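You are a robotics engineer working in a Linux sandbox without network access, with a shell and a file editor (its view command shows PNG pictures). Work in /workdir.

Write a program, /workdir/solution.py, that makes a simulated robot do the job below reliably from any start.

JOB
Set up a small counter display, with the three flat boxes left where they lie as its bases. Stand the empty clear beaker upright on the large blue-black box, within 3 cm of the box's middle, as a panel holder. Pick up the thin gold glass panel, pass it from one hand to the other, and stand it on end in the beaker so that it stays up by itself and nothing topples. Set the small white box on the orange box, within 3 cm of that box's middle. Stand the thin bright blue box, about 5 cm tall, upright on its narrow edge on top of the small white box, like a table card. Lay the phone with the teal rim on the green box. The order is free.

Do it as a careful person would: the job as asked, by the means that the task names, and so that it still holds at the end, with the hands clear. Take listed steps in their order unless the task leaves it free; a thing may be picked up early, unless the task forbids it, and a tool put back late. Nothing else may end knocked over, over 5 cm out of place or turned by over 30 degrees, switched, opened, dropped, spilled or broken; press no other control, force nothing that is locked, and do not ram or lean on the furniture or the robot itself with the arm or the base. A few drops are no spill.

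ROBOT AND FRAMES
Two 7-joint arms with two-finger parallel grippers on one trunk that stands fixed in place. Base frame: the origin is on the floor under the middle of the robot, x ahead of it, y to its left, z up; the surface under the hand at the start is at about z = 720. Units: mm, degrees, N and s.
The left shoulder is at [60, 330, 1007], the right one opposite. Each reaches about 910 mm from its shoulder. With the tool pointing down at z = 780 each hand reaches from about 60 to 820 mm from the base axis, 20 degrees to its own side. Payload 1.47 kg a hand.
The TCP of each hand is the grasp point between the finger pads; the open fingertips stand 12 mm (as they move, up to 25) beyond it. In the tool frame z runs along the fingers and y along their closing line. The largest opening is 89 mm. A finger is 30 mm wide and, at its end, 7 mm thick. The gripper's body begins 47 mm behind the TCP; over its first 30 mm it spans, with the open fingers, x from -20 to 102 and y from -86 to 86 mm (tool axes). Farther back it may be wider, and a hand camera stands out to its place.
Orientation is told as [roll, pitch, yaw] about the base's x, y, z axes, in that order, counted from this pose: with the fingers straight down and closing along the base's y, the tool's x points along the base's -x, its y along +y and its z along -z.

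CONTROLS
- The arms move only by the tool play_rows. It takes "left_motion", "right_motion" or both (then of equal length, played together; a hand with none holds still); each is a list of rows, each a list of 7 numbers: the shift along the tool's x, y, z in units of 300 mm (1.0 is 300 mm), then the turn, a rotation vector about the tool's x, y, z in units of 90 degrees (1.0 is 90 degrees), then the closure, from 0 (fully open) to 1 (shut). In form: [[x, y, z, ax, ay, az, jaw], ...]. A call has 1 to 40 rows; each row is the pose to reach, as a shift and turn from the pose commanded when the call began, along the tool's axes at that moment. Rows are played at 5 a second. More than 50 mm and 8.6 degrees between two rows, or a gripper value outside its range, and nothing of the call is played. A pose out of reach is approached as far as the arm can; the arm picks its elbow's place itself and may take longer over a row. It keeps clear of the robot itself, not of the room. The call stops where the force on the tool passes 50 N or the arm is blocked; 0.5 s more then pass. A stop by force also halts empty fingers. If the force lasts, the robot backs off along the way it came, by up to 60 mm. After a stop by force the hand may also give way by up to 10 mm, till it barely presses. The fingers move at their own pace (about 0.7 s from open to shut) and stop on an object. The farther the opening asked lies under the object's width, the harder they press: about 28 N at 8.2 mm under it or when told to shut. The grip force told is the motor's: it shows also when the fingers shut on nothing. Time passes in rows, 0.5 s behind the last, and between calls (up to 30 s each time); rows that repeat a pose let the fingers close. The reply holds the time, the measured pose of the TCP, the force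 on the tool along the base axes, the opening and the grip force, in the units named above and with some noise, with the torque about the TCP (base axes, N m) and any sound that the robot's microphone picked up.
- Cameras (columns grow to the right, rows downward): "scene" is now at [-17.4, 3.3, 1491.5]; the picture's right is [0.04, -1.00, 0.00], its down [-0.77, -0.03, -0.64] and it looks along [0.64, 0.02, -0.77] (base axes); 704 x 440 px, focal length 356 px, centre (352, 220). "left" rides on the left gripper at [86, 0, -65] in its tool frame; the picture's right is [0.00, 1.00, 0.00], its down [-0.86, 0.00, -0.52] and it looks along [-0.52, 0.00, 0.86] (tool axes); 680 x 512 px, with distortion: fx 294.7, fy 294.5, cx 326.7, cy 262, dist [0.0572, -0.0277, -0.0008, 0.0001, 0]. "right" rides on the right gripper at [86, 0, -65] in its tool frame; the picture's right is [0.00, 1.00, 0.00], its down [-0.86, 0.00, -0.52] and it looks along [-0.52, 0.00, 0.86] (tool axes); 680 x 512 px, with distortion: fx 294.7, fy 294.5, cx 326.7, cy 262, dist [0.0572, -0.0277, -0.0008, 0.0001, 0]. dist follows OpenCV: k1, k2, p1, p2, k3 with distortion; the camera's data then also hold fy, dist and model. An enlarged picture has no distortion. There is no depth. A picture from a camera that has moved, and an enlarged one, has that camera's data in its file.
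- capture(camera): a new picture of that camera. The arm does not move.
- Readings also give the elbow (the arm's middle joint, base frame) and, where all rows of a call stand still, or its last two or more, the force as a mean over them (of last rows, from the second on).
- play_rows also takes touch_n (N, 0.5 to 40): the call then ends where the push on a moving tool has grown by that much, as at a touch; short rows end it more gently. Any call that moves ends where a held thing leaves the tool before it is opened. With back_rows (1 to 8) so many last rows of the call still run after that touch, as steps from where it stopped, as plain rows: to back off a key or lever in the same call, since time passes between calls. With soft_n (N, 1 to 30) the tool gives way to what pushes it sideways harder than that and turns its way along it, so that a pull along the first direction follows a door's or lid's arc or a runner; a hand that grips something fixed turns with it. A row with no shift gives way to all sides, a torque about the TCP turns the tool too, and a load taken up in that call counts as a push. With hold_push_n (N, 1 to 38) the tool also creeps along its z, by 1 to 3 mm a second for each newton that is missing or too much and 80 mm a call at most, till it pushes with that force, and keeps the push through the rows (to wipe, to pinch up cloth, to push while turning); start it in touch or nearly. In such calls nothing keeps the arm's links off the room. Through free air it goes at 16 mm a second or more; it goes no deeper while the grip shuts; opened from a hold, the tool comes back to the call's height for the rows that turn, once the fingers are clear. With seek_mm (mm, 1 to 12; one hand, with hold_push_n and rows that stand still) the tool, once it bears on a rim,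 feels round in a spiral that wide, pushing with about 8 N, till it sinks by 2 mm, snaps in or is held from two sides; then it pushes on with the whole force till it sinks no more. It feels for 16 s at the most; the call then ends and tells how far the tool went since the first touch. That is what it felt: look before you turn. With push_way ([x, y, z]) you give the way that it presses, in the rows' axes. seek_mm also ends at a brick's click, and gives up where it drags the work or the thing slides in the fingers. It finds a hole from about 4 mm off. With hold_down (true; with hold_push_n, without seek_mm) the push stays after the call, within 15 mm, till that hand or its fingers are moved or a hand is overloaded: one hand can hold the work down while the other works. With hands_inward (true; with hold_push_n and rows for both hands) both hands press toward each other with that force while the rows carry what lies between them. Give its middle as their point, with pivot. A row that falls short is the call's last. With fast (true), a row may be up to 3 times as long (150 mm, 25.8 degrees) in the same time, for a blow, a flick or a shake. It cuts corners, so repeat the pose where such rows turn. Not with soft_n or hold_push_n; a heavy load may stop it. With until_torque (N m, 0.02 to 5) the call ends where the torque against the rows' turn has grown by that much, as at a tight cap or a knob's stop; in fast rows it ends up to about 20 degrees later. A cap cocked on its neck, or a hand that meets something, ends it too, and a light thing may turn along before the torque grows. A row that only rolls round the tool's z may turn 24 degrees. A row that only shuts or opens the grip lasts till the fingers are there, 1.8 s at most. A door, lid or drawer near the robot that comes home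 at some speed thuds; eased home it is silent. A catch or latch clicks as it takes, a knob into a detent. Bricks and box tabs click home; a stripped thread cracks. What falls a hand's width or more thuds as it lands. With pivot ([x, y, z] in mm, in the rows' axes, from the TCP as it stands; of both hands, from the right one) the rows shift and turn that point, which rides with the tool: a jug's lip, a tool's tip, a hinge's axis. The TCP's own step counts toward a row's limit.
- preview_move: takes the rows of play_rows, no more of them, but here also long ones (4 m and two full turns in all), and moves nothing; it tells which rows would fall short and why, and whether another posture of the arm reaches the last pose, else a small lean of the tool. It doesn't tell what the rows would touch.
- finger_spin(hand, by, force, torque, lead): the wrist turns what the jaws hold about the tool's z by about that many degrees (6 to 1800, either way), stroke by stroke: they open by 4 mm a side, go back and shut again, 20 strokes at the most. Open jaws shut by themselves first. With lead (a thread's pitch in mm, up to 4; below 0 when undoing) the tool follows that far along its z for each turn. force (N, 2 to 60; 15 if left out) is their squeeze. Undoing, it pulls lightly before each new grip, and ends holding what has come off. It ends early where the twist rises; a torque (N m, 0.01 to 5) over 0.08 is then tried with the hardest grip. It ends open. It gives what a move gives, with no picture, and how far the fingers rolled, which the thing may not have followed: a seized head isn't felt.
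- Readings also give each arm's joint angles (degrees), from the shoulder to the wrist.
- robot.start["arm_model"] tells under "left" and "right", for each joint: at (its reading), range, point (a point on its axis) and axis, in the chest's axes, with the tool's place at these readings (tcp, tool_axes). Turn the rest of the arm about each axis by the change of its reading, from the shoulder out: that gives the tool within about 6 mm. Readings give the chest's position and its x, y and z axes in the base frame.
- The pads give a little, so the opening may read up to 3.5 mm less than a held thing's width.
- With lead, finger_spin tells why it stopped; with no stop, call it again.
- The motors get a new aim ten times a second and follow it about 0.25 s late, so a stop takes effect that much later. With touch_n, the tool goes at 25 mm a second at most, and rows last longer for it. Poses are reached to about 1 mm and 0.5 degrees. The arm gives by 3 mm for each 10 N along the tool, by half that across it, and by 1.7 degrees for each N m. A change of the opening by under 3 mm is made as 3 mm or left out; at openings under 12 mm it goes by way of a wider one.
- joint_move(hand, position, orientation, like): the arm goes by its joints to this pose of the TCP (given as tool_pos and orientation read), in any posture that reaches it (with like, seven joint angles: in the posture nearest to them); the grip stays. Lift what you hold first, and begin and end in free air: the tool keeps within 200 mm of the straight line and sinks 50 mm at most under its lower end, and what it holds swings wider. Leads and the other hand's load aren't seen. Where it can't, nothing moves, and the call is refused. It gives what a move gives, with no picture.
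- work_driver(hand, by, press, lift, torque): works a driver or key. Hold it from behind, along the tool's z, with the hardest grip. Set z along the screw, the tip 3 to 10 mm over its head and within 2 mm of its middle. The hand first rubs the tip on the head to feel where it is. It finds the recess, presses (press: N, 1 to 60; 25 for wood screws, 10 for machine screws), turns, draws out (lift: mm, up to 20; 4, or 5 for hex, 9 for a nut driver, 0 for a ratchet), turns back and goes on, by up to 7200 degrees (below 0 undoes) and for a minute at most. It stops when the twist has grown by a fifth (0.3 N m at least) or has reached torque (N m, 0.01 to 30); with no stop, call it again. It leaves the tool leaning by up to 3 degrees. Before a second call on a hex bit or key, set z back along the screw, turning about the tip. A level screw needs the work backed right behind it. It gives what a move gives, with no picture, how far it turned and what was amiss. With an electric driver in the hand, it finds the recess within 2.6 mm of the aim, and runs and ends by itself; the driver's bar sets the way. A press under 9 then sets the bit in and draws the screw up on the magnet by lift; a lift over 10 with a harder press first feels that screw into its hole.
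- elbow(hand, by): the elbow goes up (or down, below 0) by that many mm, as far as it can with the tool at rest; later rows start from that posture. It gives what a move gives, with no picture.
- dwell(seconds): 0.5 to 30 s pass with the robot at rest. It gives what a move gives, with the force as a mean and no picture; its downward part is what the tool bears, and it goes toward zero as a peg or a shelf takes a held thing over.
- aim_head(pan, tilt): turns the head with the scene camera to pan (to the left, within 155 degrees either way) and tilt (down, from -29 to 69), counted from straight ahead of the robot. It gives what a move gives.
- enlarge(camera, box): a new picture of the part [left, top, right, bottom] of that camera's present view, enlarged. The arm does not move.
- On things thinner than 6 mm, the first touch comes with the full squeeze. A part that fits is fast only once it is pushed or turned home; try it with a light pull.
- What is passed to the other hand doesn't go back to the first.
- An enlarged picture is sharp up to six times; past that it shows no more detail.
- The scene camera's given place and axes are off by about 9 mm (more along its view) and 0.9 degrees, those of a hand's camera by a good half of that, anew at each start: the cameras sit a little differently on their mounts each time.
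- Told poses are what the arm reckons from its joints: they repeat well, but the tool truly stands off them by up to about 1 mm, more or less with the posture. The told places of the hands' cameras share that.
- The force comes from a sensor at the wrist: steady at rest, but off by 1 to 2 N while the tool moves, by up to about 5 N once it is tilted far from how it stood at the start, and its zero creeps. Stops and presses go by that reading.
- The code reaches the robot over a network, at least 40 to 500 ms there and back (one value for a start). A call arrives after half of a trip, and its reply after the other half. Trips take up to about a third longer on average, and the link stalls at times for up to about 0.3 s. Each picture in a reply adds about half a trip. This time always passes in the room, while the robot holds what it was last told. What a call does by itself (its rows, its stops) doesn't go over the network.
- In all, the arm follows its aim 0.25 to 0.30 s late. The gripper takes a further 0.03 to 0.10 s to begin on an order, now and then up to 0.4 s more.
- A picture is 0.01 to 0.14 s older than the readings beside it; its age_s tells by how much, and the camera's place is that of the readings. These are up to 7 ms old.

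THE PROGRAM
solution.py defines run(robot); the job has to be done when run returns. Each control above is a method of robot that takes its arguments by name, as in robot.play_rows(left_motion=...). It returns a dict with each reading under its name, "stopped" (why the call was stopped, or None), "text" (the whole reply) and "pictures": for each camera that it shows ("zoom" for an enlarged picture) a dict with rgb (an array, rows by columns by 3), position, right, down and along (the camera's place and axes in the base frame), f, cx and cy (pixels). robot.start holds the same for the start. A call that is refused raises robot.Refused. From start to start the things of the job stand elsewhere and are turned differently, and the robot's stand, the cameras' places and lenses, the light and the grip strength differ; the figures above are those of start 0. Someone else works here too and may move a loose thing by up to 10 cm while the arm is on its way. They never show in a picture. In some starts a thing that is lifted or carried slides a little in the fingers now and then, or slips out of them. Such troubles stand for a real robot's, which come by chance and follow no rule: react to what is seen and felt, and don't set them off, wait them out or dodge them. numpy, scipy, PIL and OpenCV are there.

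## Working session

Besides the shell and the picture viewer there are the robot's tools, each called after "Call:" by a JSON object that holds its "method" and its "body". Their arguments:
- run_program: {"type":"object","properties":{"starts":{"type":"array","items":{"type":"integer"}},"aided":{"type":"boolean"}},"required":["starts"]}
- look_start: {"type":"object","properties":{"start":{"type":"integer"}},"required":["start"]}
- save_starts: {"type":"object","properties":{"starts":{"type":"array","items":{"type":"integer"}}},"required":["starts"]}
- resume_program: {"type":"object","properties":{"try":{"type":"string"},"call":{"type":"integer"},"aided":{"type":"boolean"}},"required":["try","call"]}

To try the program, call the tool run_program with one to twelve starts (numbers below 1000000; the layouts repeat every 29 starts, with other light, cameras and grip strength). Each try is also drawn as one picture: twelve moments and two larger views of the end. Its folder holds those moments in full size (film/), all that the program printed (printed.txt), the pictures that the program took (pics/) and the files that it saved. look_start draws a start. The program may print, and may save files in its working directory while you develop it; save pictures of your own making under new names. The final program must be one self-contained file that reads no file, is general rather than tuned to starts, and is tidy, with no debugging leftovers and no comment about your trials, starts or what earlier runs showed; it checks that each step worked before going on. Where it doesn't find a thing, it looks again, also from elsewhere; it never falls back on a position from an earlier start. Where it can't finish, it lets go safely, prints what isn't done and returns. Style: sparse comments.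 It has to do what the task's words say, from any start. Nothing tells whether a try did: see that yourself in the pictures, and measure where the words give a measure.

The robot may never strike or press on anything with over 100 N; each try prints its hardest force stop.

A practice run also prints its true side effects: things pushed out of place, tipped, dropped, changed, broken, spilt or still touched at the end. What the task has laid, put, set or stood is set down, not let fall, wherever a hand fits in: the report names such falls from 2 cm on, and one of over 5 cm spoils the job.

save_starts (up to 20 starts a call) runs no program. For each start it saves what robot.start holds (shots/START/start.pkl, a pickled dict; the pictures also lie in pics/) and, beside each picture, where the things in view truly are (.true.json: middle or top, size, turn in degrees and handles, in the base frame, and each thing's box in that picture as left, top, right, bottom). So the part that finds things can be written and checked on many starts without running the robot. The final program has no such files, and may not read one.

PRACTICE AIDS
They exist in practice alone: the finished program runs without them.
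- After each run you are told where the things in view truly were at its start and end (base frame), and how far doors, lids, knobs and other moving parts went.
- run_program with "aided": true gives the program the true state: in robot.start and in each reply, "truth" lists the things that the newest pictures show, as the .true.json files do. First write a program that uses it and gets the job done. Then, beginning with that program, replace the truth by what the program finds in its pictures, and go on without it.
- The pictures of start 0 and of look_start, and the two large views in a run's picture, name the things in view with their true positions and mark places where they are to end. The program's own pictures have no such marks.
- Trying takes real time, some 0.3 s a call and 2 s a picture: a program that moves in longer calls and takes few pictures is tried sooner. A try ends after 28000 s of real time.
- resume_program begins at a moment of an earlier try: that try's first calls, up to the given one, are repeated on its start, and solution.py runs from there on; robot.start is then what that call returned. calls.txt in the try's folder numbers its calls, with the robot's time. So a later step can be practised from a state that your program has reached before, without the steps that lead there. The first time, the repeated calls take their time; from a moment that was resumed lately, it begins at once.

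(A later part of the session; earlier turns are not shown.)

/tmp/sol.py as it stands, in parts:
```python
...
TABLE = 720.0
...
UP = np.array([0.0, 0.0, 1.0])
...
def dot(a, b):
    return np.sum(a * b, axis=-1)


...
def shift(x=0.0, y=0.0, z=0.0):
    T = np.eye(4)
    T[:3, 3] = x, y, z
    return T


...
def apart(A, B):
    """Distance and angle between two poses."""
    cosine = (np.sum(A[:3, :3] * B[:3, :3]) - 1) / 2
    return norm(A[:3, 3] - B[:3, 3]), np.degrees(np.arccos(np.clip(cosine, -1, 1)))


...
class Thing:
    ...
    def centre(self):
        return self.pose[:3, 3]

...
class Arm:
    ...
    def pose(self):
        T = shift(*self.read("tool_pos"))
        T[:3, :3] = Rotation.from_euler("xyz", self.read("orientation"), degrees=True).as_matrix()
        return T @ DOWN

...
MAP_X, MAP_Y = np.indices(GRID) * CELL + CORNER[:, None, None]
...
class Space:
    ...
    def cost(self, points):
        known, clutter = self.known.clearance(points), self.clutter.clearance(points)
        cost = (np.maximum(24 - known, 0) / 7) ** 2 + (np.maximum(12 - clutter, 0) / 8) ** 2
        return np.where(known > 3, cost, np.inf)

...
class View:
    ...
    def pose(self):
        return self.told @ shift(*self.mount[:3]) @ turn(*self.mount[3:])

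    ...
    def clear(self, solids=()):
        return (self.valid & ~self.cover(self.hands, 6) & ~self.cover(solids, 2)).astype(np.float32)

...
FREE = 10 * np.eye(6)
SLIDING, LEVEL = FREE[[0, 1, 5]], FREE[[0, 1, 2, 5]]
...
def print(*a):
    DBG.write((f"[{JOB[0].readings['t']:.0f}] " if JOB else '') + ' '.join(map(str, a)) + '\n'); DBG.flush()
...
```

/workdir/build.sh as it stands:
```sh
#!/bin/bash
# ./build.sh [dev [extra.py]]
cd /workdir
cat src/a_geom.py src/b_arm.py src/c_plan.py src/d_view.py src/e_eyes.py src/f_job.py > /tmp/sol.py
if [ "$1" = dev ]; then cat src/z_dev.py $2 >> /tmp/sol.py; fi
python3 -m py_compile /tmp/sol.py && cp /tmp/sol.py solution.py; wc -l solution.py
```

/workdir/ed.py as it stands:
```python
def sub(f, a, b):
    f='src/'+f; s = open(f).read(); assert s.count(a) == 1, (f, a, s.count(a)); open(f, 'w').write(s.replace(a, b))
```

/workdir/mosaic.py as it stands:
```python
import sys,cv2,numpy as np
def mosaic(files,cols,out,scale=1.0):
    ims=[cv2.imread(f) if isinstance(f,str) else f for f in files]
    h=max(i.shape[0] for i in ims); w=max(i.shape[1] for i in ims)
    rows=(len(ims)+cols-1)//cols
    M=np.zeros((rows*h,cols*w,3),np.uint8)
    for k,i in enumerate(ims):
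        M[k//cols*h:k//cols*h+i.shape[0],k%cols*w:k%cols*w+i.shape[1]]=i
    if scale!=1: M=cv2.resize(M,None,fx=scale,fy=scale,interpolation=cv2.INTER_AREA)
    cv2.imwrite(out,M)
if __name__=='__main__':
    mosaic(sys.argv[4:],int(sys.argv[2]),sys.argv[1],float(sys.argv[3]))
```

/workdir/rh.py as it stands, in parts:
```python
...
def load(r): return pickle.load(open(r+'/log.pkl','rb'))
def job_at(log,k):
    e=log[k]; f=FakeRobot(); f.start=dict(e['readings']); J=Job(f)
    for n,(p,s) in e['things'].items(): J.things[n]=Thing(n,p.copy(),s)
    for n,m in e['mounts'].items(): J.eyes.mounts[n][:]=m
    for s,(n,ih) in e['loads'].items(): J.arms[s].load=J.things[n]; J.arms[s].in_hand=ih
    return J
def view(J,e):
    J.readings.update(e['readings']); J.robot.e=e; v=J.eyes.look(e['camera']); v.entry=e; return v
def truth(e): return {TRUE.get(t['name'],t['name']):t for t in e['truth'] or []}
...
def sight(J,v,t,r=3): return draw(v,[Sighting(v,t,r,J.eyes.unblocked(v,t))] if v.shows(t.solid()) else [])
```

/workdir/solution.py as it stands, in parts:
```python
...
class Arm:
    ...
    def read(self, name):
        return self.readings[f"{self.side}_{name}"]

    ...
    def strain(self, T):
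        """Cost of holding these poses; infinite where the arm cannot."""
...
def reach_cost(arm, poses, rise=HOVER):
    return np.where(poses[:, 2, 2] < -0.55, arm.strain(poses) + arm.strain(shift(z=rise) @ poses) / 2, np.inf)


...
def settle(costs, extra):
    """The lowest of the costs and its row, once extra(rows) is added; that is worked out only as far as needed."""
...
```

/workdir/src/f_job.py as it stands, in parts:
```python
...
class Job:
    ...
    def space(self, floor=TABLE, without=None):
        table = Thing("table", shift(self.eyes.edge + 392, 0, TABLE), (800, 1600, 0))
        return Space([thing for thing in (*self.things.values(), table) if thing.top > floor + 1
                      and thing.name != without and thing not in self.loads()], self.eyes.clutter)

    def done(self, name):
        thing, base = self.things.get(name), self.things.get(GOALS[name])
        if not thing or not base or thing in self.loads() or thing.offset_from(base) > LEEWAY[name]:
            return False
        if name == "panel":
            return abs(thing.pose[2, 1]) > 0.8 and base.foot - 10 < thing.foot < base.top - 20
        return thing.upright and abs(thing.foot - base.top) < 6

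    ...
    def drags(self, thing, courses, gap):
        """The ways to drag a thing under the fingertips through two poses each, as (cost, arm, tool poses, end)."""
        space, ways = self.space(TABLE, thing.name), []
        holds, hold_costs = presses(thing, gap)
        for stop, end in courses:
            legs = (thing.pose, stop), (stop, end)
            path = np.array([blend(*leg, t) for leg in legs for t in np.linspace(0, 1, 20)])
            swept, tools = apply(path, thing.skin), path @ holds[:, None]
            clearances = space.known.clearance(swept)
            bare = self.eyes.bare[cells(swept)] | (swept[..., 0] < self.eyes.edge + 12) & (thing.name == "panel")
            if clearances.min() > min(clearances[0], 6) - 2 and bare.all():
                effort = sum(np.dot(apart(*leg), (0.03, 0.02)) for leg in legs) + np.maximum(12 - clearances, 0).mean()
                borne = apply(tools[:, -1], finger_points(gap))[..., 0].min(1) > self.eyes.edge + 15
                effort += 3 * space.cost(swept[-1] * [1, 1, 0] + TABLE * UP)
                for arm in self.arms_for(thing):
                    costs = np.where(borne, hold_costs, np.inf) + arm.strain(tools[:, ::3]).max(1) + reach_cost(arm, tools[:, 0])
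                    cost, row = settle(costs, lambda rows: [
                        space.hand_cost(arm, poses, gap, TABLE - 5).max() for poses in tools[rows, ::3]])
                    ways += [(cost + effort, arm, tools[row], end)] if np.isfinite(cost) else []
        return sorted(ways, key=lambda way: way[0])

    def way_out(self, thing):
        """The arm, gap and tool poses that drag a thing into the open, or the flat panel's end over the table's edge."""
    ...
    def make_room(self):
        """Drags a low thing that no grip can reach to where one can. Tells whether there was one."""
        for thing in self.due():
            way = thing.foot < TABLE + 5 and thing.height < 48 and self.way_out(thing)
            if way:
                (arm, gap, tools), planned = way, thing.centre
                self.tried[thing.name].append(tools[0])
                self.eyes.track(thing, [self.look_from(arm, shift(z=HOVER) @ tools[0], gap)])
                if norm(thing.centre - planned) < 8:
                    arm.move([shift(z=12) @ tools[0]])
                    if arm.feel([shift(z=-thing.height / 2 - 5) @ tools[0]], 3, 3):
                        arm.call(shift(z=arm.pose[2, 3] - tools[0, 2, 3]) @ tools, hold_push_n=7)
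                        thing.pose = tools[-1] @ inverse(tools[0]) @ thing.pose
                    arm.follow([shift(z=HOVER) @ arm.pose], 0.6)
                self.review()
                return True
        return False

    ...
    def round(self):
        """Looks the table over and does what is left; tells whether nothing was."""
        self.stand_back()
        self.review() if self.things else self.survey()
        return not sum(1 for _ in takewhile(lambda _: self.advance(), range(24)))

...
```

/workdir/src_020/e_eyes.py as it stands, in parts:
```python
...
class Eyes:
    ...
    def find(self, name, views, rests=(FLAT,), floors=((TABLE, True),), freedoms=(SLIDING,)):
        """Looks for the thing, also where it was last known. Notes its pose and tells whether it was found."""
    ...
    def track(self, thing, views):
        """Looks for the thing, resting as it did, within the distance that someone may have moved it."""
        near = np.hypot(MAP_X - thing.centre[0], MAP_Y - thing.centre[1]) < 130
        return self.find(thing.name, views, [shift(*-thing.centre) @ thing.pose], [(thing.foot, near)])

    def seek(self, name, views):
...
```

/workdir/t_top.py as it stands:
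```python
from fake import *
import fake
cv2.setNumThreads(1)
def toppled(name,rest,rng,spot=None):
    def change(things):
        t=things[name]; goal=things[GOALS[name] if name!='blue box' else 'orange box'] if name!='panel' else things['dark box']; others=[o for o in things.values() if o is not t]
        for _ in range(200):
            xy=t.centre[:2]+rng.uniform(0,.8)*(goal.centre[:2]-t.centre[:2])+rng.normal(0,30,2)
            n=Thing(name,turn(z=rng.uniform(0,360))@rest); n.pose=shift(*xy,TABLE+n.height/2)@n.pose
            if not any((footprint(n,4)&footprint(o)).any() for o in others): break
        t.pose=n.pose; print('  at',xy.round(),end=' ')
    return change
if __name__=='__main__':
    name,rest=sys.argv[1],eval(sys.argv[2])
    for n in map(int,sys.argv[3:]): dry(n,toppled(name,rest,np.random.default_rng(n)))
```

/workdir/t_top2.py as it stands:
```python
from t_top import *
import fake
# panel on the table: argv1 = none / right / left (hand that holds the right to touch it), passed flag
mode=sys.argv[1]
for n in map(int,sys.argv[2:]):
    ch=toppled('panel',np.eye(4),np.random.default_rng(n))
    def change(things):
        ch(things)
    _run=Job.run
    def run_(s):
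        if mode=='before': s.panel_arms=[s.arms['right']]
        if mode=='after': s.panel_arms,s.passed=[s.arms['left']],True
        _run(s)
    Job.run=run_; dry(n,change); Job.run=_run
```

```bash
cd /workdir; for n in 23 36 2 37; do echo "=== $n"; cat runs/021_start$n/dbg.txt | grep "DROP\|way_out\|truth panel\|pick_up\|Setback\|seek\|set_down\|Not \|END\|Traceback\|Error" | cut -c1-150 | head -44; done
```

```text
=== 23
[56]  > pick_up (call 27 pic 11) beaker left own 0.0 lean 0
[81]  > set_down (call 34 pic 12) beaker left
[104]  > pick_up (call 49 pic 13) white box left own 0.2 lean 10
[117]  > set_down (call 56 pic 15) white box left
[128]  > pick_up (call 63 pic 17) blue box left own 0.2 lean 10
[140]  > set_down (call 70 pic 19) blue box left
[151]  > pick_up (call 77 pic 21) panel right own 0.2 lean 10
[177] DROP panel [468.0, 20.1, 870.6] yaw 23 tilt 20 ERR [-162.0, 120.1, 54.6]
[179] Setback: the panel slipped out of the right hand
[191]       truth panel ([467.0, 23.0, 721.0], 112.0, 0) [720.0, 722.0]
[248]   < seek True panel [467.4, 21.9, 721.0] yaw 23 tilt 0 ERR [0.4, -1.1, 0.0] cpu 2.0
[248]  > pick_up (call 121 pic 36) phone right own 0.8 lean 20
[262] Setback: the phone is no longer between the fingers
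[272]  > pick_up (call 135 pic 42) phone left own 3.7 lean 38
[294]  > set_down (call 145 pic 44) phone left
[308]   < way_out panel ('right', 14, array([513.,  22., 721.]), (np.float64(44.999999999999886), np.float64(0.0))) cpu 1.9
[343]       truth panel ([512.0, 23.0, 721.0], 112.0, 0) [720.0, 722.0]
[343]   < way_out panel ('right', 44, array([ 280., -200.,  721.]), (np.float64(313.1749685784571), np.float64(112.32744406063519))) 
[374]       truth panel ([307.0, -200.0, 721.0], 22.0, 0) [720.0, 722.0]
[374]   < way_out panel ('right', 44, array([ 280., -200.,  721.]), (np.float64(27.84017868652269), np.float64(21.210709686265883))) 
[400]       truth panel ([278.0, -201.0, 721.0], 3.0, 0) [720.0, 722.0]
[400]  > pick_up (call 188 pic 61) panel right own 8.7 lean 31
[442]       truth panel ([541.0, 151.0, 879.0], 109.0, 45) [825.0, 933.0]
[465]       truth panel ([331.0, -20.0, 971.0], 2.0, 92) [896.0, 1045.0]
[483]       truth panel ([330.0, -18.0, 857.0], -172.0, 86) [783.0, 932.0]
[483] Setback: the panel did not stay where it was set
[546]  > pick_up (call 256 pic 83) panel left own 0.2 lean 10
[553] Setback: the panel is not where it was
[616]  > pick_up (call 289 pic 98) panel left own 0.2 lean 10
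[627] Setback: the panel is not where it was
[697]  > pick_up (call 324 pic 113) panel left own 0.8 lean 20
[706] Setback: the panel is not where it was
[770]   < seek False panel [344.6, 115.0, 863.0] yaw -90 tilt 90 ERR [14.6, 133.0, 6.0] cpu 2.0
[825]   < seek False panel [344.6, 115.0, 863.0] yaw -90 tilt 90 ERR [14.6, 133.0, 6.0] cpu 1.9
[825] Not done: the panel is not in its place at the beaker.
[825] END 383 calls
=== 36
[54]  > pick_up (call 28 pic 11) beaker right own 0.0 lean 0
[77]  > set_down (call 35 pic 12) beaker right
[99]  > pick_up (call 50 pic 13) white box left own 0.2 lean 10
[117]  > set_down (call 59 pic 15) white box left
[129]  > pick_up (call 66 pic 17) blue box left own 0.0 lean 0
[141] Setback: the blue box slipped out of the left hand
[204]   < seek True blue box [677.6, 401.4, 745.0] yaw -24 tilt 0 ERR [0.6, 1.4, 0.0] cpu 4.0
[204]  > pick_up (call 106 pic 33) blue box left own 0.0 lean 0
[224]  > set_down (call 114 pic 35) blue box left
[241]  > pick_up (call 122 pic 37) panel right own 5.8 lean 38
[261] DROP panel [480.5, -133.3, 878.8] yaw -2 tilt 25 ERR [-299.5, -83.3, 62.8]
[262] Setback: the panel slipped out of the right hand
[270]       truth panel ([481.0, -132.0, 721.0], 90.0, 0) [720.0, 722.0]
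[324]   < seek True panel [481.4, -131.9, 721.0] yaw -0 tilt 0 ERR [0.4, 0.1, 0.0] cpu 2.1
[324]  > pick_up (call 166 pic 52) phone left own 5.1 lean 46
[345]  > set_down (call 175 pic 54) phone left
[362]   < way_out panel ('right', 44, array([ 420., -160.,  721.]), (np.float64(39.966818101762236), np.float64(90.05303605106161))) cpu 1.9
[397]       truth panel ([416.0, -148.0, 721.0], 160.0, 0) [720.0, 722.0]
[397]   < way_out panel ('right', 44, array([ 420., -160.,  721.]), (np.float64(3.0135955348130445), np.float64(20.11090383807426))) cpu 1.9
[427]       truth panel ([416.0, -153.0, 721.0], 163.0, 0) [720.0, 722.0]
[427]   < way_out panel ('right', 44, array([ 420., -160.,  721.]), (np.float64(5.0411566114415525), np.float64(16.59368689681681))) cpu 2.0
[456]       truth panel ([417.0, -154.0, 721.0], 169.0, 0) [720.0, 722.0]
[456]  > pick_up (call 220 pic 71) panel right own 4.6 lean 20
[487]       truth panel ([540.0, -147.0, 877.0], -90.0, 41) [827.0, 926.0]
[513]       truth panel ([571.0, 61.0, 967.0], -136.0, 93) [893.0, 1042.0]
[532]       truth panel ([574.0, 65.0, 857.0], -175.0, 91) [782.0, 932.0]
[538] END 261 calls
=== 2
[64]  > pick_up (call 28 pic 11) beaker right own 0.0 lean 0
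[92]  > set_down (call 35 pic 12) beaker right
[119]  > pick_up (call 50 pic 13) phone left own 0.8 lean 20
[143]  > set_down (call 60 pic 15) phone left
[158]  > pick_up (call 67 pic 17) white box left own 0.2 lean 10
[174]  > set_down (call 74 pic 19) white box left
[189]  > pick_up (call 81 pic 21) blue box left own 0.2 lean 10
[204]  > set_down (call 88 pic 23) blue box left
[218]  > pick_up (call 95 pic 25) panel right own 6.8 lean 38
[259]       truth panel ([480.0, 0.0, 881.0], 71.0, 30) [842.0, 919.0]
[281] DROP panel [509.9, -99.6, 850.2] yaw -19 tilt 30 ERR [29.9, -99.6, -30.8]
[282] Setback: injected drop
[294]       truth panel ([556.0, -68.0, 721.0], 49.0, 0) [720.0, 722.0]
[367]   < seek True panel [556.9, -68.2, 721.0] yaw -41 tilt 0 ERR [0.9, -0.2, 0.0] cpu 2.1
[367]   < way_out panel ('left', 44, array([420., -80., 721.]), (np.float64(130.43650999361097), np.float64(49.375635577534496))) cpu 1.5
[401]       truth panel ([423.0, -81.0, 721.0], 12.0, 0) [720.0, 722.0]
[401]   < way_out panel ('left', 44, array([420., -80., 721.]), (np.float64(5.224943565759586), np.float64(12.337148201056662))) cpu 1.6
[440]       truth panel ([419.0, -80.0, 721.0], 4.0, 0) [720.0, 722.0]
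[440]  > pick_up (call 180 pic 53) panel left own 3.0 lean 10
[459]  > set_down (call 186 pic 54) panel left
[464]       truth panel ([504.0, 89.0, 911.0], 92.0, 0) [910.0, 913.0]
[473]       truth panel ([505.0, 89.0, 871.0], 92.0, 0) [870.0, 872.0]
[473]  > pick_up (call 193 pic 56) panel left own 4.5 lean 38
[493]       truth panel ([506.0, 91.0, 969.0], 148.0, 90) [894.0, 1043.0]
[514]       truth panel ([500.0, 90.0, 863.0], 20.0, 89) [788.0, 938.0]
[520] END 215 calls
=== 37
[61]  > pick_up (call 30 pic 11) beaker right own 0.0 lean 0
[85]  > set_down (call 37 pic 12) beaker right
[108]  > pick_up (call 52 pic 13) white box left own 0.2 lean 10
[132]  > set_down (call 62 pic 15) white box left
[144]  > pick_up (call 69 pic 17) blue box left own 0.2 lean 10
[159]  > set_down (call 76 pic 19) blue box left
[172]  > pick_up (call 83 pic 21) panel right own 5.8 lean 38
[205] Setback: the panel slipped out of the right hand
[212]       truth panel ([653.0, -127.0, 721.0], 74.0, 0) [720.0, 722.0]
[270]   < seek True panel [654.2, -126.3, 721.0] yaw -16 tilt 0 ERR [1.2, 0.7, 0.0] cpu 2.1
[270]  > pick_up (call 128 pic 36) phone left own 7.8 lean 30
[301]  > set_down (call 143 pic 38) phone left
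[315]   < way_out panel ('right', 44, array([420., -80., 721.]), (np.float64(209.42127443800882), np.float64(73.70820929569396))) cpu 1.9
[349]       truth panel ([419.0, -80.0, 721.0], 1.0, 0) [720.0, 722.0]
[349]  > pick_up (call 164 pic 45) panel right own 2.3 lean 20
[375]       truth panel ([541.0, -150.0, 876.0], 89.0, 42) [824.0, 927.0]
[404] DROP panel [484.5, 93.9, 977.1] yaw 36 tilt 90 ERR [-56.5, 243.9, 101.1]
[405] Setback: the panel slipped out of the left hand
[410]       truth panel ([487.0, 94.0, 856.0], -60.0, 92) [782.0, 931.0]
[465]   < seek False panel cpu 1.8
[516]   < seek False panel cpu 1.8
[516] Not done: the panel is not in its place at the beaker.
[516] END 240 calls
```

```bash
cd /workdir; sed -n '/^\[465\]/,/^\[553\]/p' runs/021_start23/dbg.txt | grep -v "< travel\|elbow\|joint_move\|!! " | cut -c1-220; cat rh.py | head -50; cat rr.py | head -30; cat show.py | head -30
```

```text
[465]       truth panel ([331.0, -20.0, 971.0], 2.0, 92) [896.0, 1045.0]
[465]    < refit panel [332.7, -20.5, 976.0] yaw 97 tilt 83 ERR [1.7, -0.5, 5.0] share [0.29] in hand [ 0.4  0.2 49.6] [-83.1  -0.2 -89. ] 
[465]    < track True beaker [331.3, -18.7, 812.5] yaw 8 tilt 0 ERR [-0.7, -1.7, -0.5] share [0.76, 0.18, 0.34, 0.79] 
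[465]   < aim_panel seat [331.3 -18.7 856.5] 
[474]   < feel False left [325.2, -20.1, 970.6] [0.0, 6.6, -170.9] gap 70.7 grip 27.3 F [-0.7, -1.1, -0.1] span 406 J [62, -8, -6, 126, -8, 60, 69]  
[478]   < feel False left [325.0, -19.1, 914.5] [0.3, 7.0, -171.4] gap 70.7 grip 27.9 F [-1.0, -1.1, 1.1] span 378 J [61, -4, -6, 132, -9, 49, 70]  
[480]   < feel True left [324.9, -19.2, 912.2] [0.2, 7.0, -171.4] gap 70.7 grip 27.8 F [-0.8, -0.5, 0.6] span 377 J [61, -4, -6, 132, -9, 49, 70] stopped in row 4 (left hand): the force on the tool changed by as much 
[480]   > let_go (call 220 pic 67) panel [331.4, -18.6, 863.0] yaw 98 tilt 90 ERR [0.4, 1.4, -108.0]
[482]    < set_opening left 89 gap 88.7 grip 0.0 F [-0.7, -0.7, 0.1] 
[483]       truth beaker ([335.0, -17.0, 813.0], 98.0, 0) [755.0, 870.0]
[483]       truth panel ([330.0, -18.0, 857.0], -172.0, 86) [783.0, 932.0]
[483]   < track False panel [331.4, -18.6, 863.0] yaw 98 tilt 90 ERR [1.4, -0.6, 6.0] share [0.13, 0.11, 0.14, 0.48] 
[483] Setback: the panel did not stay where it was set
[483]  > review (call 224 pic 69) 
[490]   < track False panel [331.4, -18.6, 863.0] yaw 98 tilt 90 ERR [1.4, -0.6, 6.0] share [0.32, 0.39, 0.23, 0.48] 
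[490]   < track True blue box [413.3, 280.5, 796.0] yaw -86 tilt 0 ERR [0.3, 0.5, 0.0] share [1.0, 1.0, 0.96, 1.0] 
[490]   < track True phone [409.3, -398.4, 746.0] yaw -12 tilt 0 ERR [2.3, -1.4, 0.0] share [0.17, 0.12, 0.17, 0.8] 
[490]   < track True beaker [334.8, -18.9, 812.5] yaw 8 tilt 0 ERR [-0.2, -1.9, -0.5] share [0.4, 0.38, 0.43, 0.82] 
[490]   > sweep (call 230 pic 73) 
[546]   < sweep ['panel'] 
[546]   < track True panel [241.8, 60.3, 863.0] yaw -171 tilt 90 ERR [-88.2, 78.3, 6.0] share [0.19, 0.11, 0.24, 0.31] 
[546]  < review [] cpu 3.0
[546]  < plan panel cost 0.2 left 
[546]  > pick_up (call 256 pic 83) panel left own 0.2 lean 10
"""Replay helpers for the new logs."""
import pickle,glob,time,sys
for f in ('a_geom','b_arm','c_plan','d_view','e_eyes','f_job'): exec(open(f'src/{f}.py').read())
from mosaic import mosaic
cv2.setNumThreads(1)
TRUE = {"screen box": "dark box", "back cover box": "orange box", "battery box": "green box", "wipes box": "white box",
        "blue flux box": "blue box", "teal phone": "phone", "gold glass back": "panel", "clear water beaker": "beaker"}
class FakeRobot:
    def capture(s,**k):
        p=dict(s.e['picture']); p['rgb']=cv2.imdecode(p['rgb'],1); return {'pictures':{'a':p}}
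def load(r): return pickle.load(open(r+'/log.pkl','rb'))
def job_at(log,k):
    e=log[k]; f=FakeRobot(); f.start=dict(e['readings']); J=Job(f)
    for n,(p,s) in e['things'].items(): J.things[n]=Thing(n,p.copy(),s)
    for n,m in e['mounts'].items(): J.eyes.mounts[n][:]=m
    for s,(n,ih) in e['loads'].items(): J.arms[s].load=J.things[n]; J.arms[s].in_hand=ih
    return J
def view(J,e):
    J.readings.update(e['readings']); J.robot.e=e; v=J.eyes.look(e['camera']); v.entry=e; return v
def truth(e): return {TRUE.get(t['name'],t['name']):t for t in e['truth'] or []}
def survey_views(J,log): return [view(J,e) for e in log if e['tag'].startswith('survey') and (e['camera']!='scene' or e['box'])]
def draw(view,sightings,scale=1):
    im=np.clip(view.rgb,0,255).astype(np.uint8)[...,::-1].copy(); m=view.clear()<.5; im[m]//=2; im[m,0]+=60
    im=cv2.resize(im,None,fx=scale,fy=scale,interpolation=cv2.INTER_CUBIC)
    for s in sightings:
        if s.view is not view: continue
        px=view.project(apply(s.thing.pose,s.points))[0]
        for p,q,w,v in zip(px,s.targets,s.weights,s.visible):
            cv2.circle(im,tuple(np.round((p+.5)*scale-.5).astype(int)),1,(255,0,255) if v else (255,255,0),-1)
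            if w>.3: cv2.circle(im,tuple(np.round((q+.5)*scale-.5).astype(int)),1,(0,0,255),-1)
    return im
def sight(J,v,t,r=3): return draw(v,[Sighting(v,t,r,J.eyes.unblocked(v,t))] if v.shows(t.solid()) else [])
"""Replay of the review after a drop."""
from rh import *
def after_drop(run,which=-1):
    log=load('runs/'+run)
    k0=max(k for k,e in enumerate(log) if e['tag'].startswith('survey'))+1
    J=job_at(log,k0); J.eyes.carve(survey_views(J,log)); cl,bare=J.eyes.clutter,J.eyes.bare
    groups=[]
    for k,e in enumerate(log):
        if e['tag'].startswith('review/sweep'):
            if not groups or groups[-1][-1]!=k-1 or len(groups[-1])==10: groups.append([])
            groups[-1].append(k)
    g=groups[which]; J=job_at(log,g[-1]); J.eyes.clutter,J.eyes.bare=cl,bare
    views=[view(J,log[k]) for k in g]; T={}
    for e in log[:g[-1]+1]: T.update(truth(e))
    return J,views,T,groups
def crops(J,views,c,things=(),span=130,n=5):
    ims=[]
    for v in views:
        px,d=v.project(np.array([c],float)); s=span*v.K[0,0]/d[0]
        im=np.clip(v.rgb,0,255).astype(np.uint8)[...,::-1].copy()
        M=np.array([[120/s,0,120-px[0,0]*120/s],[0,120/s,120-px[0,1]*120/s]]); im=cv2.warpAffine(im,M,(240,240))
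        for t in things:
            p=v.project(t.solid())[0]@M[:,:2].T+M[:,2]; cv2.polylines(im,[cv2.convexHull(p.round().astype(np.int32))],True,(0,0,255),1)
        ims.append(im)
    ims+=[np.zeros_like(ims[0])]*(-len(ims)%n)
    return np.vstack([np.hstack(ims[i:i+n]) for i in range(0,len(ims),n)])
import pickle,sys,cv2
from mosaic import mosaic
log=pickle.load(open(sys.argv[1]+'/log.pkl','rb'))
if len(sys.argv)==2: print([(k,e['camera'][0],e['tag']) for k,e in enumerate(log)])
else:
    ims=[]
    for k in sys.argv[2:]:
        e=log[int(k)]; im=cv2.imdecode(e['picture']['rgb'],1)[...,::-1].copy(); cv2.putText(im,f"{k} {e['camera']} {e['tag']}",(5,18),0,.6,(255,0,255),2); ims.append(im)
    mosaic(ims,3 if len(ims)>4 else 2,'v/m.png',0.72 if len(ims)>4 else 1)
```

```bash
cd /workdir; export OMP_NUM_THREADS=1 OPENBLAS_NUM_THREADS=1; python3 - <<'E'
from rh import *
log=load('runs/021_start23'); ims=[]
for k in (65,66,67,68):
    J=job_at(log,k); v=view(J,log[k]); ims.append(cv2.resize(sight(J,v,J.things['panel'],5),(680,480))); print(k,log[k]['tag'])
cv2.imwrite('v/m.png',np.vstack([np.hstack(ims[:2]),np.hstack(ims[2:])]))
E
grep -h "< track \(True\|False\) panel.*tilt \(8\|9\)" runs/01[4-9]*/dbg.txt runs/02*/dbg.txt | awk '{print $4, $NF}' | sort | uniq -c | awk '{printf "%s %s x%s; ", $2,$3,$1}'
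```

```text
65 stand_panel/aim_panel
66 stand_panel/aim_panel
67 stand_panel
68 stand_panel
False 0.04] x1; False 0.0] x1; False 0.11] x1; False 0.1] x1; False 0.33] x1; False 0.41] x1; False 0.44] x1; False 0.45] x1; False 0.46] x1; False 0.48] x2; True 0.0] x1; True 0.29] x1; True 0.31] x1; True 0.51] x1; True 0.53] x1; True 0.54] x1; True 0.55] x1; True 0.56] x1; True 0.57] x3; True 0.58] x2; True 0.59] x2; True 0.62] x2; True 0.63] x5; True 0.64] x7; True 0.65] x3; True 0.66] x3; True 0.67] x2; True 0.68] x2; True 0.69] x1; True 0.6] x2; True 0.72] x1; True 0.73] x5; True 0.74] x4; True 0.75] x10; True 0.76] x6; True 0.77] x4; True 0.78] x7; True 0.79] x5; True 0.7] x1; True 0.81] x6; True 0.82] x5; True 0.83] x12; True 0.84] x3; True 0.85] x5; True 0.86] x5; True 0.87] x7; True 0.88] x4; True 0.89] x3; True 0.8] x7; True 0.91] x1; True 0.92] x3; True 0.93] x3; True 0.94] x1; True 0.95] x1; True 0.96] x6; True 0.97] x6; True 0.98] x5; True 0.99] x2; True 0.9] x4; True 1.0] x1; 
```

View /workdir/v/m.png

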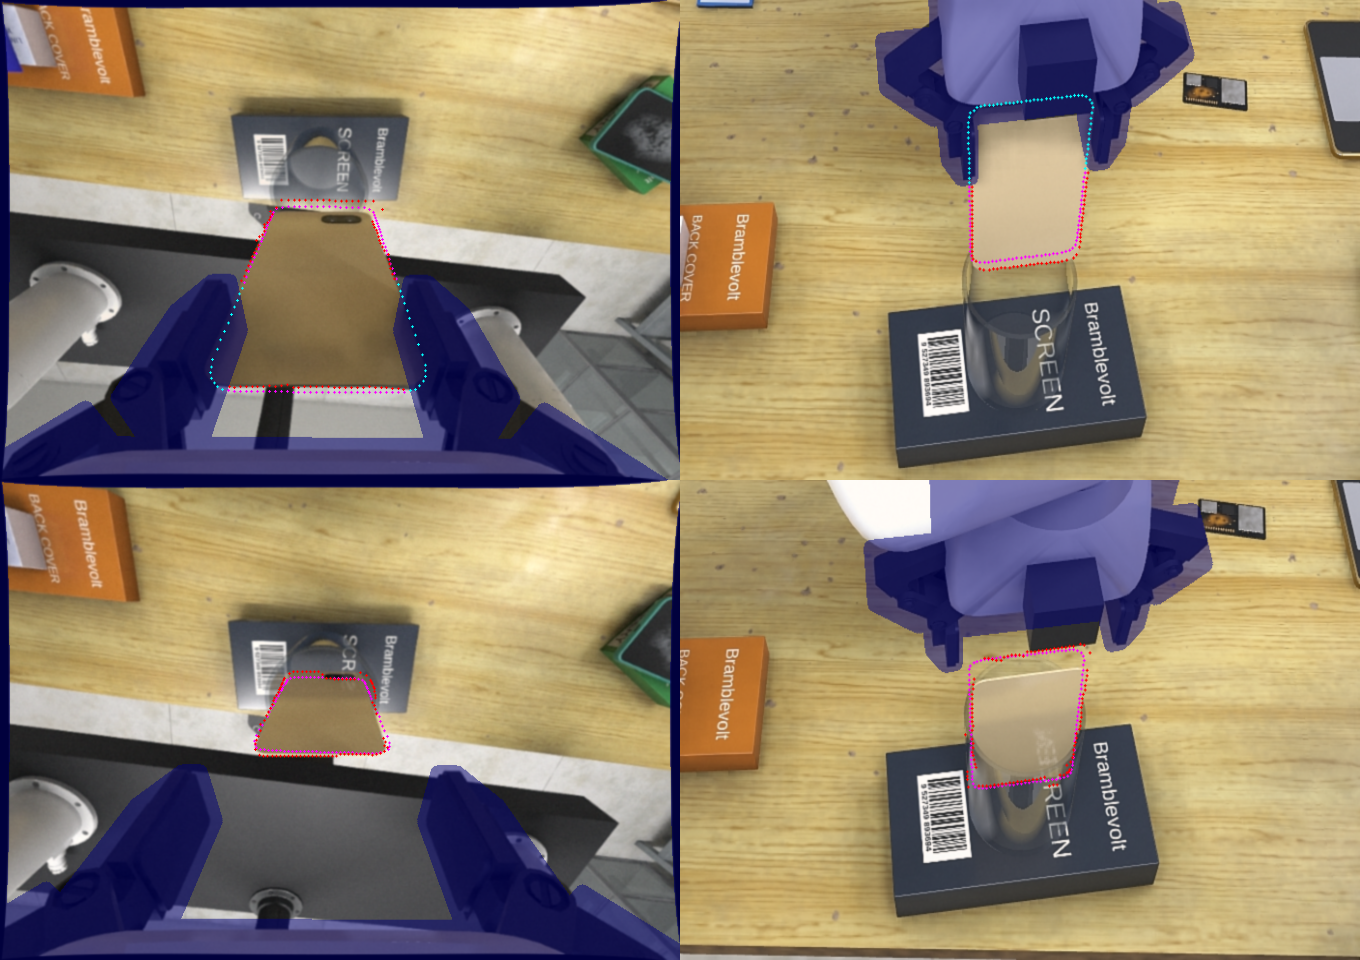

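```bash
cd /workdir; export OMP_NUM_THREADS=1 OPENBLAS_NUM_THREADS=1; python3 - <<'E'
from ed import sub
sub('e_eyes.py','''        near = np.hypot(MAP_X - thing.centre[0], MAP_Y - thing.centre[1]) < 130
        return self.find(thing.name, views, [shift(*-thing.centre) @ thing.pose], [(thing.foot, near)])
''','''        propped = thing.name == "panel" and thing.height > 4
        near = np.hypot(MAP_X - thing.centre[0], MAP_Y - thing.centre[1]) < (20 if propped else 130)
        rest, freedoms = shift(*-thing.centre) @ thing.pose, (SLIDING, FREE) if propped else (SLIDING,)
        return self.find(thing.name, views, [rest], [(thing.foot, near)], freedoms)
''')
sub('f_job.py','''                effort = sum(np.dot(apart(*leg), (0.03, 0.02)) for leg in legs) + np.maximum(12 - clearances, 0).mean()
''','''                effort = sum(0.03 * distance + 6 * angle / (distance + 1) for distance, angle in (apart(*leg) for leg in legs))
''')
sub('f_job.py','''                effort += 3 * space.cost(swept[-1] * [1, 1, 0] + TABLE * UP)
''','''                effort += np.maximum(12 - clearances, 0).mean() + 3 * space.cost(swept[-1] * [1, 1, 0] + TABLE * UP)
''')
sub('f_job.py','thing.foot < TABLE + 5 and thing.height < 48 and self.way_out(thing)','thing.foot < TABLE + 5 and thing.height < (70 if thing.name == "panel" else 48) and self.way_out(thing)')
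E
cat > t_stand.py <<'E'
from rh import *
_fit=Eyes.fit; S=[]
def fit(s,*a,**k): r=_fit(s,*a,**k); S.append(r); return r
Eyes.fit=fit
for r in sorted(glob.glob(sys.argv[1])):
    try: log=load(r)
    except Exception: continue
    ks=[k for k,e in enumerate(log) if e['tag']=='stand_panel']
    if len(ks)<2: continue
    J=job_at(log,ks[-1]); views=[view(J,log[k]) for k in ks[-2:]]; T={}
    for e in log[:ks[-1]+1]: T.update(truth(e))
    S.clear(); p=J.things['panel']; ok=J.eyes.track(p,views)
    print(r[5:], ok, J.done('panel'), np.round(S[-2:],2), (p.centre-T['panel']['centre']).round(), round(np.degrees(np.arccos(abs(p.pose[2,1])))), T['panel']['tilt'],flush=True)
E
(python3 t_stand.py 'runs/01[5-8]*' > o1.txt 2>&1 &); python3 t_stand.py 'runs/0[12][019]*' > o2.txt 2>&1; sleep 25; cat o1.txt o2.txt | sed 's/_start/_/' | cut -c1-70 | paste - - | column -t -s$'\t'
```

```text
bash: column: command not found
```

```bash
cd /workdir; cat o1.txt o2.txt | sed 's/_start/_/; s/True/T/g; s/  */ /g' | cut -c1-70 | paste - - 
```

```text
015_12 T T [0.75 0.75] [-0. 0. -1.] 0 90	015_14 T T [0.97 0.94] [-1. -1. 1.] 0 90
015_16 T T [0.95 0.98] [ 1. 1. -1.] 0 90	015_19 T T [0.59 0.85] [ 1. -1. 1.] 0 90
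015_2 T T [0.97 0.99] [ 1. -1. 0.] 0 90	015_20 T T [0.84 0.92] [ 1. -1. -1.] 1 91
015_21 T T [0.88 0.91] [-1. -1. 0.] 0 90	015_24 T T [0.87 0.97] [ 1. -1. -0.] 1 91
015_5 T T [0.53 0.91] [-1. 0. 0.] 1 91	015_7 T T [0.96 0.96] [-1. 1. 0.] 0 90
015_9 T T [0.55 0.61] [-4. -5. -4.] 1 90	016_10 T T [0.82 0.97] [ 2. -0. -2.] 1 91
016_116 T T [0.96 0.97] [-0. -1. -1.] 0 91	016_119 T T [0.76 0.86] [ 1. -1. 1.] 1 91
016_122 T T [0.85 0.87] [-0. 1. -0.] 0 90	016_124 T T [0.67 0.81] [ 0. 2. -2.] 1 91
016_138 T T [0.96 0.96] [0. 0. 1.] 0 90	016_139 T T [0.76 0.83] [-0. -1. -1.] 1 90
016_140 T T [0.8 0.83] [-1. -1. 0.] 0 90	016_141 T T [0.57 0.71] [2. 1. 2.] 2 91
016_142 T T [0.83 0.85] [-0. -1. -0.] 0 90	016_143 T T [0.98 0.97] [ 0. -1. 1.] 0 90
016_144 T T [0.6 0.81] [ 1. 1. -1.] 1 91	017_11 T T [0.45 0.64] [-3. 0. 3.] 1 91
017_13 T T [0.98 0.99] [-2. -0. 1.] 0 91	017_140 T T [0.97 0.98] [-0. -1. 1.] 0 90
017_144 T T [0.83 0.83] [ 0. 0. -1.] 0 91	017_5 T T [0.89 0.94] [-1. 0. -0.] 0 90
017_8 T T [0.86 0.92] [2. 0. 1.] 0 90	017_9 T T [0.65 0.63] [-2. -2. -1.] 0 90
018_11 T T [0.93 0.92] [0. 1. 1.] 0 90	018_12 T T [0.99 1. ] [ 0. 0. -0.] 0 90
018_13 T T [0.96 0.95] [-1. -0. 0.] 0 91	018_17 T T [0.84 0.84] [ 0. 1. -0.] 0 90
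018_19 T T [0.57 0.92] [-0. -1. -0.] 3 93	018_5 T T [0.58 0.94] [-0. 1. -1.] 0 90
018_8 T T [0.87 0.91] [2. 1. 1.] 0 89	018_9 T T [0.58 0.63] [-3. -4. -0.] 0 90
019_11 T T [0.93 0.92] [-0. 1. 1.] 0 90	019_13 T T [0.94 0.95] [-2. 0. 1.] 0 91
019_19 T T [0.76 0.76] [ 0. 0. -0.] 0 89	019_22 T T [0.54 0.61] [-1. -1. 1.] 1 90
019_5 T T [0.7 0.85] [-1. 0. -1.] 0 90	019_8 T T [0.8 0.89] [1. 1. 0.] 1 90
019_9 T T [0.97 0.97] [ 0. -2. 1.] 0 90	020_0 T T [0.74 0.73] [-1. -0. 0.] 0 90
020_12 T T [0.97 0.98] [-1. -0. 0.] 0 90	020_15 T T [0.99 0.99] [-0. 0. -0.] 0 90
020_25 T T [0.89 0.83] [-0. 0. 1.] 0 90	020_27 T T [0.97 0.97] [0. 0. 1.] 0 90
020_3 T T [0.6 0.82] [ 0. 1. -2.] 1 89	020_5 T T [0.89 0.94] [-0. 0. 0.] 0 90
020_9 T T [0.74 0.82] [-0. -2. -1.] 1 91	021_14 T T [0.75 0.81] [ 1. 0. -2.] 0 90
021_17 T T [0.9 0.96] [ 1. 1. -0.] 0 90	021_2 T T [0.73 0.76] [ 1. 0. -3.] 0 89
021_21 T T [0.98 0.97] [ 4. -1. -6.] 0 90	021_23 T T [0.48 0.62] [ 1. -2. 9.] 1 86
021_30 T T [0.83 0.86] [-1. 0. 1.] 0 90	021_33 T T [0.88 0.97] [-1. -0. 1.] 1 89
021_36 T T [0.75 0.73] [ 0. -1. -1.] 0 91	
```

```bash
cd /workdir; export OMP_NUM_THREADS=1 OPENBLAS_NUM_THREADS=1; ./build.sh; python3 - <<'E'
import ast,re,collections
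s=open('solution.py').read(); t=ast.parse(s)
names=collections.Counter(re.findall(r'[A-Za-z_]\w*',s))
defs=set()
for n in ast.walk(t):
    if isinstance(n,(ast.FunctionDef,ast.ClassDef)): defs.add(n.name)
    if isinstance(n,ast.Name) and isinstance(n.ctx,ast.Store): defs.add(n.id)
    if isinstance(n,ast.Attribute) and isinstance(n.ctx,ast.Store): defs.add(n.attr)
    if isinstance(n,ast.alias): defs.add(n.asname or n.name)
print('used once:',[d for d in defs if names[d]<2])
for f in ast.walk(t):
    if isinstance(f,ast.FunctionDef):
        st={n.id for n in ast.walk(f) if isinstance(n,ast.Name) and isinstance(n.ctx,ast.Store)}|{a.arg for a in f.args.args}
        ld={n.id for n in ast.walk(f) if isinstance(n,ast.Name) and isinstance(n.ctx,ast.Load)}
        u=st-ld-{'_','self'}
        if u: print(f.name,u)
print('long:',[(i+1,len(l)) for i,l in enumerate(s.splitlines()) if len(l)>130])
print(re.findall(r'open\(|pickle|truth|time\.|print\(.*',s))
E
(timeout 500 python3 t_top2.py before 0 2 3 6 7 10 12 > o1.txt 2>&1 &) ; timeout 500 python3 fake.py 0 4 11 18 24 28 > o2.txt 2>&1; sleep 25; cat o1.txt | sed 's/| \(beak\|phone\|white\|blue\)[^|[]*//g' | cut -c1-160; cut -c1-200 o2.txt
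```

```text
1474 solution.py
used once: []
carve {'free'}
long: [(1216, 131)]
['print(thing, margin=0):', 'print(thing, 20 * standing_panel) * (thing.top + 10 * standing_panel))', 'print(self, thing, end):', 'print(t, 8)) for t in self.things.values()', 'print(thing, 8) & (thing.foot < TABLE + 5)', 'print(thing, end) != (end > 0):', 'print(thing, 12) & footprint(other)).any() for other in self.things.values() if other.foot > thing.top - 1)', 'print("Setback:", trouble)', 'print(f"Not done: the {name} is not in its place at the {base}.")', 'print(f"Not confirmed: the {name} was set down but is not seen there.")']
  at [621. -43.] 0 [panel inf] | drag r [625.  -8.]>[ 409. -200.] | panel r 10.8 (2.3)  t 256 cpu 7
  at [661.  13.] 2 [panel inf] | drag r [635.  36.]>[ 459. -160.] | panel r 10.5 (2.3)  t 245 cpu 6
  at [545.   3.] 3 [panel inf] | drag r [536.  46.]>[ 318. -156.] | panel r 11.5 (3.3)  t 251 cpu 8
  at [728. -68.] 6 [panel inf] | drag r [754. -92.]>[458. -10.] | panel r 9.9 (1.5)  t 254 cpu 8
  at [690.   1.] 7 [panel inf] | drag r [666. -24.]>[ 459. -160.] | panel r 10.5 (2.3)  t 262 cpu 7
  at [ 627. -161.] 10 [panel inf] | drag r [ 637. -128.]>[ 459. -240.] | panel r 10.7 (2.3)  t 256 cpu 8
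  at [631.  24.] Not done: the panel is not in its place at the beaker.
12 [panel inf] | drag r [631.  24.]>[619.  93.] [panel inf] | drag r [610.  98.]>[644.  69.] [panel inf] | drag r [653.  53.]>[661.  98.] [panel inf] | drag r [
0 | beake l 0.0 (0.0)   [phone 36] | white l 0.3 (0.2)   [phone 36] | blue  l 0.2 (0.2)   [phone 36] | panel r 5.6 (0.8)  [phone 14] | phone l 13.6 (3.8)  -> [510, -175, 724] | phone r 1.2 (0.2)   t 2
4 | beake l 0.0 (0.0)   [phone 25] | white l 0.2 (0.2)   [phone 25] | blue  l 0.2 (0.2)   [phone 25] | panel r 5.6 (0.8)  [phone 14] | phone l 14.4 (0.9)  -> [560, -150, 724] | phone r 0.2 (0.2)   t 2
11 | beake l 0.0 (0.0)   | phone l 0.8 (0.2)   | white l 0.4 (0.2)   | blue  l 0.2 (0.2)   | panel l 7.0 (2.3)  t 210 cpu 10
18 | beake l 0.2 (0.2)   | phone l 6.6 (0.0)  -> [560, -125, 724] | phone r 0.2 (0.2)   | white l 0.2 (0.2)   | blue  l 0.2 (0.2)   | panel r 4.4 (0.2)  t 266 cpu 10
24 | beake l 0.0 (0.0)   [phone 21] | white l 0.4 (0.2)   [phone 21] | blue  l 0.2 (0.2)   [phone 21] | panel r 5.6 (0.8)  [phone 21] | phone l 21.5 (19.0)   t 224 cpu 9
28 | beake l 0.2 (0.2)   [phone 22] | white l 0.2 (0.2)   [phone 22] | blue  l 0.2 (0.0)   [phone 22] | panel r 4.4 (0.2)  [phone 26] | phone l 25.5 (19.7)   t 224 cpu 9
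```

```bash
cd /workdir; python3 - <<'E'
from ed import sub
sub('f_job.py','''                    costs = np.where(borne, hold_costs, np.inf) + arm.strain(tools[:, ::3]).max(1) + reach_cost(arm, tools[:, 0])
                    cost, row = settle(costs, lambda rows: [
''','''                    costs = hold_costs + arm.strain(tools[:, ::3]).max(1) + reach_cost(arm, tools[:, 0])
                    cost, row = settle(np.where(borne, costs, np.inf), lambda rows: [
''')
E
./build.sh; rm -rf src_022; cp -r src src_022; tail -5 solution.py
```

```text
1474 solution.py
                print(f"Not confirmed: the {name} was set down but is not seen there.")


def run(robot):
    Job(robot).run()
```

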